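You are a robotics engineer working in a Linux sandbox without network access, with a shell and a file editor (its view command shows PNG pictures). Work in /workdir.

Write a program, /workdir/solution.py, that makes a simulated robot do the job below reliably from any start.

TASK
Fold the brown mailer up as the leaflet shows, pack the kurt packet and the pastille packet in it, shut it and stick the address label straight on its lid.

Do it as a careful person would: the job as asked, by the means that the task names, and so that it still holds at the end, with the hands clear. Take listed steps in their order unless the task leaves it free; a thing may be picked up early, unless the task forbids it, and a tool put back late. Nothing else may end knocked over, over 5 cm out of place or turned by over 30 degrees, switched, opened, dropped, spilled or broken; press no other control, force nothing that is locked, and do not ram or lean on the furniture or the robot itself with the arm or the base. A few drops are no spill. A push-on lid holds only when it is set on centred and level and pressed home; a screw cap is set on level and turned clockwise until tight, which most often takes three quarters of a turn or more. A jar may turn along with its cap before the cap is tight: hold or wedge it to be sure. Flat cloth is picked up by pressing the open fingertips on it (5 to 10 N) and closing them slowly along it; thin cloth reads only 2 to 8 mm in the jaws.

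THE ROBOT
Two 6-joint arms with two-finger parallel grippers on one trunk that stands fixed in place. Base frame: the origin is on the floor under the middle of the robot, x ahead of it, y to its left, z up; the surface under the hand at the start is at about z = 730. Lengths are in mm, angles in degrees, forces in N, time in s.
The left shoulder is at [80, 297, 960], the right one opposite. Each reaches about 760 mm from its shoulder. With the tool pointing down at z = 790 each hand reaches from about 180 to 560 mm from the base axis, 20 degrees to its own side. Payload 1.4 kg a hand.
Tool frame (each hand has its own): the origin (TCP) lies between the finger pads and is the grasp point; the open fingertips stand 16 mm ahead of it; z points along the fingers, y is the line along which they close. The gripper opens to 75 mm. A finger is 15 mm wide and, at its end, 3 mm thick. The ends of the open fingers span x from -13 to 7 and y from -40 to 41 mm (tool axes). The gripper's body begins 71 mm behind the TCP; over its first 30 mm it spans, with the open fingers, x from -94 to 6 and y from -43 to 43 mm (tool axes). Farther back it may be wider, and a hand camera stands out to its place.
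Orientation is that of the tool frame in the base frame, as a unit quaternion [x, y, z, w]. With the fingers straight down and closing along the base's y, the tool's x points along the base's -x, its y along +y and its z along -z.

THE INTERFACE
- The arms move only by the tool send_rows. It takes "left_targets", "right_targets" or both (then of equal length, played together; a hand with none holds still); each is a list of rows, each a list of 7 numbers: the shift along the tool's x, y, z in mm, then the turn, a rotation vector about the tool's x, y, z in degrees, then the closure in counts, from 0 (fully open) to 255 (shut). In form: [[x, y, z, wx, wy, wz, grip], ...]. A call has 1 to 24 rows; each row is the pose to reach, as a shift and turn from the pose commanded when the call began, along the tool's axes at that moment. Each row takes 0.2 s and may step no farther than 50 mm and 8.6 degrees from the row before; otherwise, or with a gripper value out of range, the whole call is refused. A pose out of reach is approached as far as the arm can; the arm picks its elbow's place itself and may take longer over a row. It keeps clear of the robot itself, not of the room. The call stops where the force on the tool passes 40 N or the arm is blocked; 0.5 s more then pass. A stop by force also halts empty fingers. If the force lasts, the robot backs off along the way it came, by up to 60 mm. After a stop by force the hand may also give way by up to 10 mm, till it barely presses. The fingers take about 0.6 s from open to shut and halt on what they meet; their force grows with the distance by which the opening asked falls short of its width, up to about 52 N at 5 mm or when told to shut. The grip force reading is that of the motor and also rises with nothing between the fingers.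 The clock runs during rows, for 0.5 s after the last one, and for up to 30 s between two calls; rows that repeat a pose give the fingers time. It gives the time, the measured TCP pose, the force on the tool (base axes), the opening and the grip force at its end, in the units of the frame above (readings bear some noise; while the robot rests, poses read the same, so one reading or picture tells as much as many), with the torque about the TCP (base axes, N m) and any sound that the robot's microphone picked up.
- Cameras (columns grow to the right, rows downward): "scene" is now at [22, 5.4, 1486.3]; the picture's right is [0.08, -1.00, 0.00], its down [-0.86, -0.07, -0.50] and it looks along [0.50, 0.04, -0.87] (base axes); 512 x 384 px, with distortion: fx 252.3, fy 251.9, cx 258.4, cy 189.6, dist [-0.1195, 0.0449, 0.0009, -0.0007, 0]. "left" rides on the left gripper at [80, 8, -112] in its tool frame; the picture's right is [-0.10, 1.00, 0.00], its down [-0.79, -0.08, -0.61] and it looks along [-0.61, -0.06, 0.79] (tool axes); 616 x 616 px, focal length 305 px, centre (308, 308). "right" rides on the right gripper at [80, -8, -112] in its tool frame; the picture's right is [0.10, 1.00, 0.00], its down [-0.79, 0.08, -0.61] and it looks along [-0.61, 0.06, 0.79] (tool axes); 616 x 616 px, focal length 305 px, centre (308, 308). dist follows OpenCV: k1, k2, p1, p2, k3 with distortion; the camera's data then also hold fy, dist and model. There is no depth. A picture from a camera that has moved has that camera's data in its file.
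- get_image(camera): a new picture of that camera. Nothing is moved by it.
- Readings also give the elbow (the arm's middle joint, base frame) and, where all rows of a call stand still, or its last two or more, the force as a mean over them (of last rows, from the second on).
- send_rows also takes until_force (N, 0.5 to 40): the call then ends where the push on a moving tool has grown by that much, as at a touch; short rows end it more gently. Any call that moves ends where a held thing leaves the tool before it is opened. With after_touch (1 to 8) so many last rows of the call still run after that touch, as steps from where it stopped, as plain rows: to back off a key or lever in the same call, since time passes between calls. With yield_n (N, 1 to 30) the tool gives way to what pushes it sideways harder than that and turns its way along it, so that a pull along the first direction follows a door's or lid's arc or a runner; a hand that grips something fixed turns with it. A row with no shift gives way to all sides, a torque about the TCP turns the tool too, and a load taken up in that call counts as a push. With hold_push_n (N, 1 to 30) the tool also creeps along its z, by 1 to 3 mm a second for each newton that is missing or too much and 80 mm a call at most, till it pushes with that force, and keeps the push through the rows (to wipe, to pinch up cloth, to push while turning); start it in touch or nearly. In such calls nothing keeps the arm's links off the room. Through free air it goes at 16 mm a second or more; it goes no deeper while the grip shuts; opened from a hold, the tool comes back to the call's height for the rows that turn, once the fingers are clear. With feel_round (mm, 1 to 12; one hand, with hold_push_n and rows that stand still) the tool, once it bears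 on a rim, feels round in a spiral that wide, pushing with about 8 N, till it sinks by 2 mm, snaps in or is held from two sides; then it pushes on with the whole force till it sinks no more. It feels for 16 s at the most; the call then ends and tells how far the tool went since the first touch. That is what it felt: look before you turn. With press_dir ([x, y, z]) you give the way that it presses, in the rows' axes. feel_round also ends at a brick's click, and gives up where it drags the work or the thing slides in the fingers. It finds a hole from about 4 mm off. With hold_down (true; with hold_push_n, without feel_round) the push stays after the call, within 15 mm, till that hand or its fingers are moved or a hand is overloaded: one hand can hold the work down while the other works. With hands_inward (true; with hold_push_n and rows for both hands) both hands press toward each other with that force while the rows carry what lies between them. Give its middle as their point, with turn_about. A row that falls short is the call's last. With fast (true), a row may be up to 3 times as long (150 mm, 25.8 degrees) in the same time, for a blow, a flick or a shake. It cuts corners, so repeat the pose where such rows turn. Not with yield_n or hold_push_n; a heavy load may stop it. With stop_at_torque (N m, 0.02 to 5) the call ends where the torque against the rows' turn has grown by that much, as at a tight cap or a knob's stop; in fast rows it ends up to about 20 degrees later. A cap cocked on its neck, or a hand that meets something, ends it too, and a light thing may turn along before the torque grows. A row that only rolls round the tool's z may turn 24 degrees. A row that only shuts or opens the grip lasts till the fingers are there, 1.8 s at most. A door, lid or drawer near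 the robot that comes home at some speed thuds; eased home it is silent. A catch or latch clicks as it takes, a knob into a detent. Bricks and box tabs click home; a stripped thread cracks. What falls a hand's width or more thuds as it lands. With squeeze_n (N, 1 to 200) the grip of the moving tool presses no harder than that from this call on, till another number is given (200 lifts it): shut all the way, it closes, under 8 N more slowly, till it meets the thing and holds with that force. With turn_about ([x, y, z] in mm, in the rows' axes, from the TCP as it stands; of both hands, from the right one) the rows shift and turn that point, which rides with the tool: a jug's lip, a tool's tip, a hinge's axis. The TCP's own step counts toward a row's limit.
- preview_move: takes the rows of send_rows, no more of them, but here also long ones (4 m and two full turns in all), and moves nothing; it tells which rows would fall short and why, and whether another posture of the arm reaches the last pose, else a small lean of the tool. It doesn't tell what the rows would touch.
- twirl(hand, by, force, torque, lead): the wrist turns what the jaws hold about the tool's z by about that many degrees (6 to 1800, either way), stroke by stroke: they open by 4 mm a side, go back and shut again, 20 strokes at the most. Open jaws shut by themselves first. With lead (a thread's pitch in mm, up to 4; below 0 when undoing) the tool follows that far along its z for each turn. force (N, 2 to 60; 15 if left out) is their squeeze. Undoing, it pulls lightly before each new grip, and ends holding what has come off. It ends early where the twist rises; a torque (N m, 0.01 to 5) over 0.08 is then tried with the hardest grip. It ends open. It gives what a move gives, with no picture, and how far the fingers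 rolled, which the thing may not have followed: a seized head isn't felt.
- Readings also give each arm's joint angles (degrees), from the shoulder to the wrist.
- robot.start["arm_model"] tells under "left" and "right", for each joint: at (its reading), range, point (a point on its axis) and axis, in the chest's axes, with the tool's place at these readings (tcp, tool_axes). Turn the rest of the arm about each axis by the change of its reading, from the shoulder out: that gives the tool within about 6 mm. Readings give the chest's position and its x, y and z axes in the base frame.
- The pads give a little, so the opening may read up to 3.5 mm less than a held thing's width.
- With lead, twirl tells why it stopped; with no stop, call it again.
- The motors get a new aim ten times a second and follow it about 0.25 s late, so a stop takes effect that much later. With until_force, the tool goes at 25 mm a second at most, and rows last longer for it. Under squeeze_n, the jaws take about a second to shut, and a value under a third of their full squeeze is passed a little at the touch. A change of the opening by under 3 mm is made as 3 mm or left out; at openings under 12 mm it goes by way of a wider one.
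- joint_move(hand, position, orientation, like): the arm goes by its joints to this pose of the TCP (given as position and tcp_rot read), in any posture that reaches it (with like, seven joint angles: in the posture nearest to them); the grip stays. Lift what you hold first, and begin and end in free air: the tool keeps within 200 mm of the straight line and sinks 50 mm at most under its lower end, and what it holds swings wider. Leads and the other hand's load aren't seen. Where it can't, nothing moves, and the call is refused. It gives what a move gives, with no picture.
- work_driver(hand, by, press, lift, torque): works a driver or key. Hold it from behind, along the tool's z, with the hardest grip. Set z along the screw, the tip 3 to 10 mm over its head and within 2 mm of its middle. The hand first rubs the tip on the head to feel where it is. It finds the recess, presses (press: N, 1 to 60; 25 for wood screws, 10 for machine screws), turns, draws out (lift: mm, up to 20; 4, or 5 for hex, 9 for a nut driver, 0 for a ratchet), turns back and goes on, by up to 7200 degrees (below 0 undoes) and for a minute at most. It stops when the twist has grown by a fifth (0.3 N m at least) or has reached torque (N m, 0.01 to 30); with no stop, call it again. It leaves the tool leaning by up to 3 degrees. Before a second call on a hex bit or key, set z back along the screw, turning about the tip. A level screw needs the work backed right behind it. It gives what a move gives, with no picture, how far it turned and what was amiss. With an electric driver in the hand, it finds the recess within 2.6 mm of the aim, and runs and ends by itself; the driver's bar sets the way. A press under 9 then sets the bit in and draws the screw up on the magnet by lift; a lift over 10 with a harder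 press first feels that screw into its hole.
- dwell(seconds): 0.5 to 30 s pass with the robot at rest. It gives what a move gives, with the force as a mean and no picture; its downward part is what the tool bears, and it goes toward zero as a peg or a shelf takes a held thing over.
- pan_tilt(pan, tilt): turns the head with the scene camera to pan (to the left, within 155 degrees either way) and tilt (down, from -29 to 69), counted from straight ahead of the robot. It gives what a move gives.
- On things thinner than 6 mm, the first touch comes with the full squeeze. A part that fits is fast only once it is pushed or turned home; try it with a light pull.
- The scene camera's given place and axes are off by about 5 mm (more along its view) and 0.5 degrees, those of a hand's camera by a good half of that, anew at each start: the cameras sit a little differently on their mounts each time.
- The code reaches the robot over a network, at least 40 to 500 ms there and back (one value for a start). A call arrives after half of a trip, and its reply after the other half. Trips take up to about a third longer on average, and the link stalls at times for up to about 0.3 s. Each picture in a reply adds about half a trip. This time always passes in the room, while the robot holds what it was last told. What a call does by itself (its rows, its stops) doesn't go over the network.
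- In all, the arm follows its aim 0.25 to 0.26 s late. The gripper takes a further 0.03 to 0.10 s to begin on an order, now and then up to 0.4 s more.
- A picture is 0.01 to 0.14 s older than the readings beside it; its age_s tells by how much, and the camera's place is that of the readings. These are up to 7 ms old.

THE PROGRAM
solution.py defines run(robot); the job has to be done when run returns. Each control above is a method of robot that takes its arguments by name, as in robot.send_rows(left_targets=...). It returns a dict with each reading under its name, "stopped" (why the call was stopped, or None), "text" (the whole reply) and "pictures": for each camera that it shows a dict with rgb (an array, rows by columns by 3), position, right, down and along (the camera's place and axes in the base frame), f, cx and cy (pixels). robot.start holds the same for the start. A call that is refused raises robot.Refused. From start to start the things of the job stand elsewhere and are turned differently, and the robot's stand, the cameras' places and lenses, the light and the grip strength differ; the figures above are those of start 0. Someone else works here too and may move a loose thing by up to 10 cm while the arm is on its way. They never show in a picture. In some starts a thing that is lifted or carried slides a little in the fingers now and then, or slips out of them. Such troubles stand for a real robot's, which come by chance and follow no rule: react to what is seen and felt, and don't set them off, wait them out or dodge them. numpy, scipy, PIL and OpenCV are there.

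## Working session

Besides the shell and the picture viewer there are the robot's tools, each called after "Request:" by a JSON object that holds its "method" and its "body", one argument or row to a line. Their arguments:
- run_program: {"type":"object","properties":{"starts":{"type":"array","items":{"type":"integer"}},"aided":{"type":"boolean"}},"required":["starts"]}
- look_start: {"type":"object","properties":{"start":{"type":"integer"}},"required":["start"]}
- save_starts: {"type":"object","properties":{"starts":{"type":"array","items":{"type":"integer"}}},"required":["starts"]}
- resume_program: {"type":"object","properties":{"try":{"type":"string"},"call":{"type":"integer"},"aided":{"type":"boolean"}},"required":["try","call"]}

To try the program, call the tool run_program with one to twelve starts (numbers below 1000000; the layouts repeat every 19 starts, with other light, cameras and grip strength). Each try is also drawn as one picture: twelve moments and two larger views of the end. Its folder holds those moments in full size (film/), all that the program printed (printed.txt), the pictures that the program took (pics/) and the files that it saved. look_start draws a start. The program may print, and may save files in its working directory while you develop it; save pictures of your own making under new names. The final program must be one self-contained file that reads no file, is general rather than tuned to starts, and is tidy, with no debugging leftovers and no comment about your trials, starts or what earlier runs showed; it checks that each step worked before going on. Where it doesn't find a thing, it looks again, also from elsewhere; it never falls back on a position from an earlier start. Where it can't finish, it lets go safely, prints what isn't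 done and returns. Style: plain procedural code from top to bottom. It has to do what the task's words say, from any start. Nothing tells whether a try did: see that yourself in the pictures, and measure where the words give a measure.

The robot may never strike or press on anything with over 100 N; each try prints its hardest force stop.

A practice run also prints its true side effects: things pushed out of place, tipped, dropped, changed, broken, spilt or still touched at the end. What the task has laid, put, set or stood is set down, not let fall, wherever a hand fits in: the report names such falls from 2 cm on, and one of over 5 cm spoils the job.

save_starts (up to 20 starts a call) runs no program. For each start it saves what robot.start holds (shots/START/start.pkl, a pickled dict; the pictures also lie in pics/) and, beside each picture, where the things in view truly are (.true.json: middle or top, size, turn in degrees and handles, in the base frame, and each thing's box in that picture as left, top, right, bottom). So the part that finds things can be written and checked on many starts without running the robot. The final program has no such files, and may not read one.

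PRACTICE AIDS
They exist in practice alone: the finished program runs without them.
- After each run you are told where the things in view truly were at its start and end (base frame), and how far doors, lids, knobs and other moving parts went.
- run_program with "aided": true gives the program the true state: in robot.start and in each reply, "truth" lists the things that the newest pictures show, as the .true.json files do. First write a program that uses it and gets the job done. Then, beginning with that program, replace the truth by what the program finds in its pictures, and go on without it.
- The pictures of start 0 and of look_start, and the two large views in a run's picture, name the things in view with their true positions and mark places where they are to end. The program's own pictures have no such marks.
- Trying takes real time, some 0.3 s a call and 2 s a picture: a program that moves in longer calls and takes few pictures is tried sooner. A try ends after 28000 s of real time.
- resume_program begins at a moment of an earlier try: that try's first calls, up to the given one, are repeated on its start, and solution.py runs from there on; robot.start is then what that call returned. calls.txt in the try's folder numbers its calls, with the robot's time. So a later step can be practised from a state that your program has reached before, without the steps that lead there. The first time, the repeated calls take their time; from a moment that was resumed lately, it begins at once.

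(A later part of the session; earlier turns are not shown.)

```bash
cd /workdir; ls; ls src; wc -l src/*; cat mk.sh lg.sh; cat exp.py
```

```text
__pycache__
ck
exp.py
exp_steps.py
exp_sweep.py
exp_trial.py
geo.py
kin.py
lg.sh
lib0.py
lib1.py
mk.sh
mont.py
pics
plot.py
runs
shots
solution.py
src
start0
v
vis.py
a_arm.py
b_model.py
c_see.py
d_calib.py
dev.py
e_things.py
f_drag.py
g_fold.py
h_pack.py
  395 src/a_arm.py
   84 src/b_model.py
  149 src/c_see.py
  136 src/d_calib.py
  109 src/dev.py
   96 src/e_things.py
  245 src/f_drag.py
  374 src/g_fold.py
  121 src/h_pack.py
 1709 total
cd /workdir; cat src/[a-y]_*.py src/dev.py ${1:-exp.py} > solution.py; python3 -m py_compile solution.py
cut -c1-${2:-190} $(ls -d runs/*start$1 | tail -1)/log.txt | sed 's/  */ /g; s/\[ /[/g'
P4={'x':4,'y':4,'yaw':2}
def chk(spread,**least):
    move({h:stay(h,hold=1) for h in SIDE});look({**P4,**spread});t=true_box()
    for n,v in least.items():
        if t[n.replace('_',' ')]<v: raise GiveUp('truth says '+n)
def s_stand(): stand_lid_up();chk({'back':12,'lid':6,'tuck':3},back=28)
def s_back(): raise_back();chk({'back':12,'lid':4,'tuck':2},back=40)
def s_front(): raise_front();chk({'back':4,'lid':4},front=55)
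MOVED={'x':12,'y':12,'yaw':6,'back':5}
def s_carry(): carry_round();chk(MOVED)
def s_shift(): slide_to('right',S.place_for['left']);S.box.update(front=70,lid=0);chk(MOVED)
def ears(h): S.only='^[FB]|e'+h[0].upper();fold_ears(h);S.box.update(front=59,back=36);chk({},**{h+'_front_ear':75,h+'_back_ear':75})
def side(h):
    S.only='^[FB]|'+h[0].upper()
    raise_side(h)
    chk({'x':8,'y':8},**{h+'_outer':25})
def s_roll(h): S.only='^[FB]|^[oit]'+h[0].upper();roll_over(h,h=='left');S.forces=1;seat_tabs(h);S.forces=0
def s_lock(h): S.forces=1;S.only='^[oit]'+h[0].upper();lock_tabs(h);chk({})
STEPS=[('ready',get_ready),('lift',lift_lid_end),('front',s_front),('stand',s_stand),('back',s_back),('carry',s_carry),('earsR',lambda:ears('right')),('sideR',lambda:side('right')),
 ('shift',s_shift),('earsL',lambda:ears('left')),('sideL',lambda:side('left')),('hold',lambda:hold_ends('right')),('rollL',lambda:s_roll('left')),('change',lambda:(change_sides(),chk({'x':8,'y':8,'yaw':4}))),('rollR',lambda:(s_roll('right'),set_for_packing(),chk({'x':6,'y':6,'yaw':3},right_inner=85))),
 ('pack',lambda:(pack(),chk({'x':5,'y':5,'yaw':3}))),('wings',lambda:(lidonly(),fold_wings(),chk({'x':6,'y':6,'yaw':3,'lid':8}))),('tuck',lambda:(lidonly(),bend_tuck(),chk({'x':6,'y':6,'yaw':3,'lid':6,'tuck':6}))),
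 ('enter',lambda:(lidonly(),tuck_in(),chk({}))),('press',lambda:(lidonly(),press_lid(),chk({})))]
def lidonly(): S.only='^[FBw]|lid|tuck'
TRACE={'rollR':7,'wings':6,'tuck':5,'enter':3}
STOP={}
def work():
    for k,(name,f) in enumerate(STEPS):
        if k<getattr(S,'stage',0): continue
        S.trace=TRACE.get(name,0);S.only=None
        f();S.stage=k+1;checkpoint(name);say('   ',str(angles()).replace("'",'').replace(': ',''))
        if STOP.get(start_no())==name: return
def run(robot):
    begin(robot);restore(robot)
    try: work()
    except GiveUp as e: say('GAVE UP',e)
```

```bash
cd /workdir; cat src/a_arm.py src/b_model.py
```

```text
"""Folds the brown mailer, packs the two packets, shuts it and sticks the label on its lid."""
from types import SimpleNamespace

import cv2
import numpy as np
from scipy.ndimage import map_coordinates
from scipy.optimize import least_squares
from scipy.spatial import cKDTree
from scipy.spatial.transform import Rotation as Rot

S = SimpleNamespace()  # what the program knows of the robot and the room
TABLE = 730.0
UP = np.array([0.0, 0.0, 1.0])


class GiveUp(Exception):
    """A step could not be done."""


class Stopped(GiveUp):
    """The robot ended a move by itself."""


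# ---------------------------------------------------------------- geometry

def vec(*v):
    return np.array(v, float)


def unit(v):
    return np.asarray(v, float) / np.linalg.norm(v)


def sin(a):
    return np.sin(np.radians(a))


def cos(a):
    return np.cos(np.radians(a))


def wrap(a, period=360.0):
    return (a + period / 2) % period - period / 2


def rx(a):
    c, s = cos(a), sin(a)
    return np.array([[1, 0, 0], [0, c, -s], [0, s, c]])


def ry(a):
    c, s = cos(a), sin(a)
    return np.array([[c, 0, s], [0, 1, 0], [-s, 0, c]])


def rz(a):
    c, s = cos(a), sin(a)
    return np.array([[c, -s, 0], [s, c, 0], [0, 0, 1]])


def turn(rotvec):
    return Rot.from_rotvec(np.array(rotvec, float), degrees=True).as_matrix()


def turn_of(R):
    return Rot.from_matrix(R).as_rotvec(degrees=True)


def pose(p, R):
    T = np.eye(4)
    T[:3, :3], T[:3, 3] = R, p
    return T


def inverse(T):
    return pose(-T[:3, :3].T @ T[:3, 3], T[:3, :3].T)


def apply(T, P):
    return np.asarray(P, float) @ T[:3, :3].T + T[:3, 3]


def nudge(x, pivot=(0, 0, 0)):
    """A small turn x[:3] about the pivot, then a shift x[3:]."""
    R = turn(x[:3])
    return pose(pivot - R @ pivot + x[3:6], R)


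def tool(z, y):
    """The tool's axes with the fingers along z, closing as nearly along y as can be."""
    z = unit(z)
    y = unit(y - z * (z @ y))
    return np.column_stack([np.cross(y, z), y, z])


def robust_fit(residuals, x, scales, plain):
    """Gauss-Newton steps that discount misses beyond each scale in turn, but for the last few, plain, ones."""
    for scale in scales:
        r = residuals(x)
        J = np.column_stack([(residuals(x + d) - r) / 0.01 for d in 0.01 * np.eye(len(x))])
        step = np.zeros(len(x))
        for _ in range(6):
            weight = 1 / (1 + ((r + J @ step) / scale) ** 2)
            weight[len(r) - plain:] = 1
            step = -np.linalg.solve((J.T * weight) @ J + 1e-9 * np.eye(len(x)), (J.T * weight) @ r)
        x = x + step
    return x


DOWN = tool([0, 0, -1], [0, 1, 0])


# ---------------------------------------------------------------- the arms

SIDE = {'left': 1.0, 'right': -1.0}
OTHER = {'left': 'right', 'right': 'left'}
Q_LOW, Q_HIGH = vec(-148, -88, 22, -88, 2, -118), vec(173, 118, 175, 88, 178, 118)
UPPER_ARM, FOREARM, ELBOW_SET, WRIST = 264.0, 245.0, 60.0, 74.0
HAND = vec(44.2, 0, 166.4)
PLAY = vec(0.35, 1.28, 1.02, 0.95, 0.95, 0.85)  # degrees by which friction holds a joint back
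SAG = vec(0, 0.17, 0.22, 0, 0.15, 0)
STIFFNESS = vec(80, 80, 80, 10, 10, 10)  # N m per radian
FLEX = vec(0.08, 0.08, 0.08, 0.02, 0.02, 0.02)  # the gears give by this much more, unseen by the readings
DROOP = 0.00056  # degrees for each kg mm
TIP, PALM = vec(4.5, 0, 16), vec(6, 0, -71)


def shoulder(h):
    return vec(60, 300 * SIDE[h], 960)


def chain(h, q):
    """The tool's pose as the robot reckons it, and a point on and the direction of each axis."""
    s = SIDE[h]
    R1 = rz(-s * q[0])
    R2 = R1 @ ry(q[1])
    R3 = R2 @ ry(q[2])
    R4 = R3 @ ry(q[3])
    R5 = R4 @ rx(-s * (q[4] - 90))
    R6 = R5 @ rz(-s * q[5])
    P = np.cumsum([shoulder(h), R1[:, 0] * 20, R2[:, 2] * UPPER_ARM, R3 @ [-ELBOW_SET, 0, FOREARM],
                   R4[:, 2] * WRIST, np.zeros(3)], axis=0)
    axes = np.array([-s * UP, R1[:, 1], R1[:, 1], R1[:, 1], -s * R4[:, 0], -s * R5[:, 2]])
    return pose(P[5] + R6 @ HAND, R6), P, axes


def plain_joints(h, T):
    """The joint angles that give this pose by the robot's own reckoning."""
    s, R = SIDE[h], T[:3, :3]
    w = T[:3, 3] - R @ HAND - shoulder(h)
    heading = np.degrees(np.arctan2(w[1], w[0]))
    M = rz(-heading) @ R
    side = -np.degrees(np.arcsin(np.clip(M[1, 2], -1, 1)))
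    pitch = np.degrees(np.arctan2(M[0, 2], M[2, 2])) % 360
    N = (ry(pitch) @ rx(side)).T @ M
    roll = np.degrees(np.arctan2(N[1, 0], N[0, 0]))
    r, z = np.hypot(w[0], w[1]) - 20 - WRIST * sin(pitch), w[2] - WRIST * cos(pitch)
    fore = np.hypot(FOREARM, ELBOW_SET)
    bend = np.arccos(np.clip((r * r + z * z - UPPER_ARM ** 2 - fore ** 2) / (2 * UPPER_ARM * fore), -1, 1))
    q2 = np.degrees(np.arctan2(r, z) - np.arctan2(fore * np.sin(bend), UPPER_ARM + fore * np.cos(bend)))
    q3 = np.degrees(bend + np.arctan2(ELBOW_SET, FOREARM))
    return vec(-s * heading, q2, q3, pitch - q2 - q3, 90 - s * side, -s * roll)


def droop(q):
    """Degrees by which the arm's own weight bends its gears."""
    elbow = UPPER_ARM * sin(q[1])
    wrist = FOREARM * sin(q[1] + q[2]) - ELBOW_SET * cos(q[1] + q[2])
    beyond = 2.1 * wrist + 145 * sin(q[1] + q[2] + q[3])
    return DROOP * vec(0, 3.3 * elbow + beyond, beyond, 0, 0, 0)


def tool_pose(h, q, err=None):
    """Where the tool truly is at these readings; err holds the joints' and the mount's errors."""
    err = S.err[h] if err is None else err
    return nudge(err[6:12], shoulder(h)) @ chain(h, q + droop(q) + err[:6])[0]


def joints_for(h, p, R, point=TIP):
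    """The readings at which that point of the tool truly is at p, with the axes R."""
    err = S.err[h]
    q = plain_joints(h, inverse(nudge(err[6:12], shoulder(h))) @ pose(p - R @ point, R)) - err[:6]
    return q - droop(q - droop(q))


def joint_margin(q):
    return min((q - Q_LOW).min(), (Q_HIGH - q).min())


def joints(h):
    return np.delete(np.array(S.last[h + '_joint angles'], float), 2)


def give(h, arm):
    """Degrees by which each motor has to lead so that the tool bears the wanted force."""
    T, P, axes = chain(h, arm.aim + S.err[h][:6])
    return np.degrees(np.cross(axes, apply(T, arm.point) - P) @ arm.force / 1000 / STIFFNESS)


def true_joints(h):
    return joints(h) - FLEX * give(h, S.arm[h])


def where(h, point=None):
    return apply(tool_pose(h, true_joints(h)), S.arm[h].point if point is None else point)


def width(h):
    return S.last[h + '_gripper_width']


def counts(opening):
    return int(np.clip(round(255 * (1 - opening / 75)), 0, 255))


def balls(h, q, opening):
    """Balls (x, y, z, radius) that stand for the fingers (the first six), the hand and the forearm."""
    T, P, _ = chain(h, q + droop(q) + S.err[h][:6])
    y = opening / 2
    hand = [(x, s * (y + dy), z, r) for x, dy, z, r in ((4, 1, 13, 3), (-5, 3, -8, 11), (-16, 4, -35, 18)) for s in (1, -1)]
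    hand += [(x, 25 * s, -82, 21) for x in (-15, -73) for s in (1, -1)]
    hand += [(-44, 0, -115, 35), (-44, 0, -165, 35), (20, 0, -118, 14), (50, 0, -118, 14), (80, 0, -116, 24)]
    hand = np.array(hand, float)
    arm = [P[4], P[3]] + [P[2] + (P[3] - P[2]) * t for t in (0, 0.25, 0.5, 0.75)]
    middles = apply(nudge(S.err[h][6:12], shoulder(h)), np.vstack([apply(T, hand[:, :3]), arm]))
    return np.column_stack([middles, np.r_[hand[:, 3], [38] * len(arm)]])


def gap_to_block(B, low, high):
    return (np.linalg.norm(np.maximum(np.maximum(low - B[:, :3], B[:, :3] - high), 0), axis=1) - B[:, 3]).min()


def gap_to_stand(h, B):
    column = gap_to_block(B[:-5], shoulder(h) - (0, 0, 100), shoulder(h) + (0, 0, 40)) - 55
    return min(column, gap_to_block(B, vec(-300, -400, 805), vec(168, 400, 897)))


def gap_between(A, B):
    return (np.linalg.norm(A[:, None, :3] - B[None, :, :3], axis=2) - A[:, None, 3] - B[None, :, 3]).min()


def room(h, p, R, opening=0.0, point=TIP, others=None):
    """Millimetres to spare in this pose: to the joints' ends, the robot's stand, the table, other balls."""
    q = joints_for(h, p, R, point)
    B = balls(h, q, opening)
    spare = [4 * (joint_margin(q) - 3), gap_to_stand(h, B) - 20, 2 * ((B[6:, 2] - B[6:, 3]).min() - TABLE - 8)]
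    low = B[B[:, 2] - B[:, 3] < TABLE + 82]
    spare += list(on_map(S.clear, low) - low[:, 3])
    return min(spare if others is None else spare + [gap_between(B, others) - 15])


def lean(heading, angle, roll=0.0):
    """A tool whose top leans by angle toward heading; at roll 0 the camera is on that side too."""
    return rz(heading + 180) @ ry(-angle) @ rz(roll) @ DOWN


def take_readings_as_aim(h):
    arm = S.arm[h]
    arm.aim, arm.lead, arm.trim, arm.force = joints(h), np.zeros(6), np.zeros(6), np.zeros(3)
    arm.sent = chain(h, arm.aim)[0]


def way(p, R, force=(0, 0, 0), opening=None, point=None, step=30.0, swing=6.0, hold=0):
    """A place for a point of the tool, the force to bear there, and mm and degrees a row."""
    return SimpleNamespace(p=np.array(p, float), R=R, force=np.array(force, float), opening=opening,
                           point=point, step=step, swing=swing, hold=hold)


def plan_rows(h, ways):
    """Aims that lead the soft joints by their friction and by the give under the force."""
    arm, rows = SimpleNamespace(**vars(S.arm[h])), []
    for w in ways:
        arm.point = arm.point if w.point is None else np.array(w.point, float)
        arm.opening = arm.opening if w.opening is None else w.opening
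        T = tool_pose(h, arm.aim)
        p0, R0, force0 = apply(T, arm.point), T[:3, :3], arm.force
        swing = turn_of(R0.T @ w.R)
        n = max(1, int(np.ceil(max(np.linalg.norm(w.p - p0) / w.step, np.linalg.norm(swing) / w.swing) - 1e-3)))
        for t in np.minimum(np.arange(1, n + w.hold + 1) / n, 1):
            q = joints_for(h, p0 + (w.p - p0) * t, R0 @ turn(swing * t), arm.point)
            if joint_margin(q) < 0:
                say('beyond reach', h, w.p, q)
            arm.lead = np.clip(arm.lead + 6 * (q - arm.aim), -PLAY, PLAY)
            arm.aim, arm.force = q, force0 + (w.force - force0) * t
            arm.sent = chain(h, np.clip(q + arm.lead + arm.trim - SAG + (1 + FLEX) * give(h, arm), Q_LOW, Q_HIGH))[0]
            rows.append(SimpleNamespace(**vars(arm)))
    return rows


def go(ways, **options):
    """Moves the hands named in ways together; False if the robot stopped on the way."""
    plans = {h: plan_rows(h, w if isinstance(w, list) else [w]) for h, w in ways.items()}
    longest = 3 if options.get('fast') else 1
    rows = [{h: S.arm[h] for h in plans}]
    for i in range(max(map(len, plans.values()))):
        before, after = rows[-1], {h: plan[min(i, len(plan) - 1)] for h, plan in plans.items()}
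        steps = {h: inverse(before[h].sent) @ after[h].sent for h in plans}
        parts = max(max(np.linalg.norm(D[:3, 3]) / 49, np.linalg.norm(turn_of(D[:3, :3])) / 8.4) for D in steps.values())
        parts = max(1, int(np.ceil(parts / longest)))
        for t in np.arange(1, parts + 1) / parts:
            rows.append({h: SimpleNamespace(**vars(after[h])) for h in plans})
            for h, D in steps.items():
                rows[-1][h].sent = before[h].sent @ pose(D[:3, 3] * t, turn(turn_of(D[:3, :3]) * t))
    for i in range(1, len(rows), 24):
        part, targets = rows[i:i + 24], {}
        for h in plans:
            steps = [inverse(S.arm[h].sent) @ row[h].sent for row in part]
            targets[h + '_targets'] = [D[:3, 3].tolist() + turn_of(D[:3, :3]).tolist() + [counts(row[h].opening)]
                                       for D, row in zip(steps, part)]
        heard(S.robot.send_rows(**targets, **options))
        S.arm.update(part[-1])
        if S.last['stopped']:
            for h in plans:
                take_readings_as_aim(h)
                S.unsure.add(h)
            return False
    return True


def stay(h, **changes):
    """A way that keeps the hand's present aim."""
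    arm = S.arm[h]
    T = tool_pose(h, arm.aim)
    return way(apply(T, arm.point), T[:3, :3], **{'force': arm.force, **changes})


def route(h, p, R, opening=None, point=TIP, over=0.0):
    """Long rows through free air: up to the height over, across with each joint turning the short way, down to p."""
    T = tool_pose(h, S.arm[h].aim)
    start, end = (np.r_[v[:2], max(v[2], over)] for v in (apply(T, point), np.array(p, float)))
    q0, q1 = joints_for(h, start, T[:3, :3], point), joints_for(h, end, R, point)
    swing = np.linalg.norm(turn_of(T[:3, :3].T @ R))
    n = 1 + int(np.ceil(max(np.linalg.norm(end - start) / 70, abs(q1 - q0).max() / 15, swing / 14)))
    ways = [way(start, T[:3, :3], point=point, step=45)] if over > apply(T, point)[2] + 1 else []
    for t in np.interp(np.arange(1, n + 1), [0, 1, n - 1, n], [0, 0.5, n - 1.5, n - 1]) / (n - 1) if n > 2 else (0.5, 1):
        ways.append(way(start + (end - start) * t, tool_pose(h, q0 + (q1 - q0) * t)[:3, :3], opening=opening, point=point,
                        step=120, swing=22))
    return ways + [way(p, R, step=35)]


def fly(routes):
    """Takes hands along routes; one of two waits for the other where they would come too close."""
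    if len(routes) == 2:
        bodies = {h: [balls(h, arm.aim, arm.opening) for arm in [S.arm[h]] + plan_rows(h, routes[h])] for h in SIDE}

        def gap(choice):
            late, wait = choice
            A, B = bodies[late][:1] * wait + bodies[late], bodies[OTHER[late]]
            return min(30, *(gap_between(A[min(i, len(A) - 1)], B[min(i, len(B) - 1)]) for i in range(1, max(len(A), len(B))))) - wait / 2

        late, wait = max(((h, wait) for wait in (0, 2, 4, 7, 11) for h in SIDE), key=gap)
        routes = {**routes, late: [stay(late)] * wait + routes[late]}
    if not go(routes, fast=True):
        raise Stopped('an arm met something on its way')


def settle(*hands, within=1.2):
    """Corrects each joint by its reading till hands that touch nothing are at their aims."""
    for _ in range(3):
        off = [h for h in hands if np.linalg.norm(where(h) - stay(h).p) > within]
        for h in off:
            arm = S.arm[h]
            miss = arm.aim - joints(h)
            miss[abs(miss) < 0.14] = 0
            short = miss * arm.lead > 0.95 * abs(miss) * PLAY
            arm.trim = arm.trim + np.clip(miss, -1, 1) * short
            arm.lead = np.where(miss == 0, arm.lead, np.sign(miss) * PLAY)
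        if off:
            go({h: stay(h, hold=1) for h in off})


def anchor(h):
    """After a stop, makes the robot's commanded pose known again; the hand must be in free air."""
    arm = S.arm[h]
    T = chain(h, arm.aim)[0]
    heard(S.robot.joint_move(hand=h, position=T[:3, 3].tolist(), orientation=Rot.from_matrix(T[:3, :3]).as_quat().tolist(),
                             like=np.insert(arm.aim, 2, 0).tolist()))
    arm.sent, arm.lead, arm.trim = T, np.zeros(6), np.zeros(6)
    S.unsure.discard(h)


def heard(reply):
    S.last = reply
    note(reply)


def begin(robot):
    S.robot, S.last, S.unsure = robot, robot.start, set()
    S.err = {'left': np.zeros(18), 'right': np.zeros(18), 'scene': np.zeros(6)}
    S.mount = {h: inverse(pose(S.last[h + '_position'], Rot.from_quat(S.last[h + '_tcp_rot']).as_matrix()))
               @ given_pose(S.last['pictures'][h]) for h in SIDE if 'pictures' in S.last and h in S.last['pictures']}
    S.arm = {h: SimpleNamespace(point=TIP, opening=75.0) for h in SIDE}
    for h in SIDE:
        take_readings_as_aim(h)


# ---------------------------------------------------------------- the mailer's shape
# Its own axes: x to its right, y from the front wall to the lid, origin under the base's middle.

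def arc(x, y, radius, start, end, n):
    return [(x + radius * cos(a), y + radius * sin(a)) for a in np.linspace(start, end, n)]


def blank_panels():
    """For each panel: its parent, a point of its crease, the way it points and its outline when flat."""
    panels = {
        'base': (None, (0, 0), (0, 0), [(-98, -64), (98, -64), (98, 64), (-98, 64)]),
        'front': ('base', (0, -64), (0, -1),
                  [(-95, -64), (-95, -126.3)] + arc(0, -126.3, 11, 180, 0, 5) + [(95, -126.3), (95, -64)]),
        'back': ('base', (0, 64), (0, 1), [(-95, 64), (95, 64), (95, 127), (-95, 127)]),
        'lid': ('back', (0, 127), (0, 1), [(-87, 127), (87, 127), (87, 251.6), (-87, 251.6)]),
        'tuck': ('lid', (0, 251.6), (0, 1),
                 [(-83.3, 251.6), (83.3, 251.6)] + arc(61.3, 286, 22, 0, 90, 4) + arc(-61.3, 286, 22, 90, 180, 4))}
    ear = [(95, 66.5), (152, 67.5), (155.3, 70.5), (155.3, 109), (132, 122.5), (95, 125)]
    wing = [(87, 129), (97, 131), (105, 134.5), (113, 140), (122, 149), (131, 163), (141.3, 181), (141.3, 225.5), (87, 245)]
    inner = [(168.2, -61), (229.3, -58.5), (229.3, -44), (231.5, -43), (231.5, -24.5), (229.3, -23.5)]
    inner += [(x, -y) for x, y in reversed(inner)]
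    for side, s in ACROSS.items():
        for name, parent, crease, outline in (
                ('front ear', 'front', 95, [(x, -y) for x, y in ear]), ('back ear', 'back', 95, ear),
                ('wing', 'lid', 87, wing),
                ('outer', 'base', 98.2, [(98.2, -65.3), (161.2, -65.3), (161.2, 65.3), (98.2, 65.3)]),
                ('top', side + ' outer', 161.2, [(161.2, -61.5), (168.2, -61.5), (168.2, 61.5), (161.2, 61.5)]),
                ('inner', side + ' top', 168.2, inner)):
            panels[side + ' ' + name] = (parent, (s * crease, 0), (s, 0), [(s * x, y) for x, y in outline])
    return {name: SimpleNamespace(parent=parent, crease=vec(*crease, CARD / 2), out=vec(*out, 0), outline=np.array(outline, float))
            for name, (parent, crease, out, outline) in panels.items()}


ACROSS = {'left': -1.0, 'right': 1.0}
CARD = 3.0
PANELS = blank_panels()
PLACE = ('x', 'y', 'yaw')


def frames(box):
    """For each panel, the pose that takes its flat points to where they are in the room."""
    poses = {'base': pose([box['x'], box['y'], TABLE], rz(box['yaw']))}
    for name, panel in PANELS.items():
        if panel.parent:
            R = ry(-panel.out[0] * box[name]) if panel.out[0] else rx(panel.out[1] * box[name])
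            poses[name] = poses[panel.parent] @ pose(panel.crease - R @ panel.crease, R)
    return poses


def on_panel(name, p, **angles):
    return apply(frames({**S.box, **angles})[name], p)


def at(x, y, z):
    return on_panel('base', (x, y, z))


def along(x, y, z):
    return rz(S.box['yaw']) @ vec(x, y, z)


def outline_points():
    """Points along each panel's outline: the panel's number, the point, the outline's direction."""
    rows = []
    for k, panel in enumerate(PANELS.values()):
        for a, b in zip(panel.outline, np.roll(panel.outline, -1, 0)):
            length = np.linalg.norm(b - a)
            if length > 6:
                rows += [(k, *(a + (b - a) * t / length), *((b - a) / length))
                         for t in np.linspace(3, length - 3, max(1, int(length / 5)))]
    rows = np.array(rows)
    return rows[:, 0].astype(int), np.insert(rows[:, 1:3], 2, 0, axis=1), np.insert(rows[:, 3:5], 2, 0, axis=1)


EDGE_PANEL, EDGE_POINT, EDGE_WAY = outline_points()
SLABS = [np.array([np.insert(p.outline, 2, z, axis=1) for z in (0, CARD)]) for p in PANELS.values()]


def placed(box, panel, P):
    """Flat points, each with its panel's number, taken to the room."""
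    T = np.array(list(frames(box).values()))[panel]
    return np.einsum('nij,nj->ni', T[:, :3, :3], P) + T[:, :3, 3]
```

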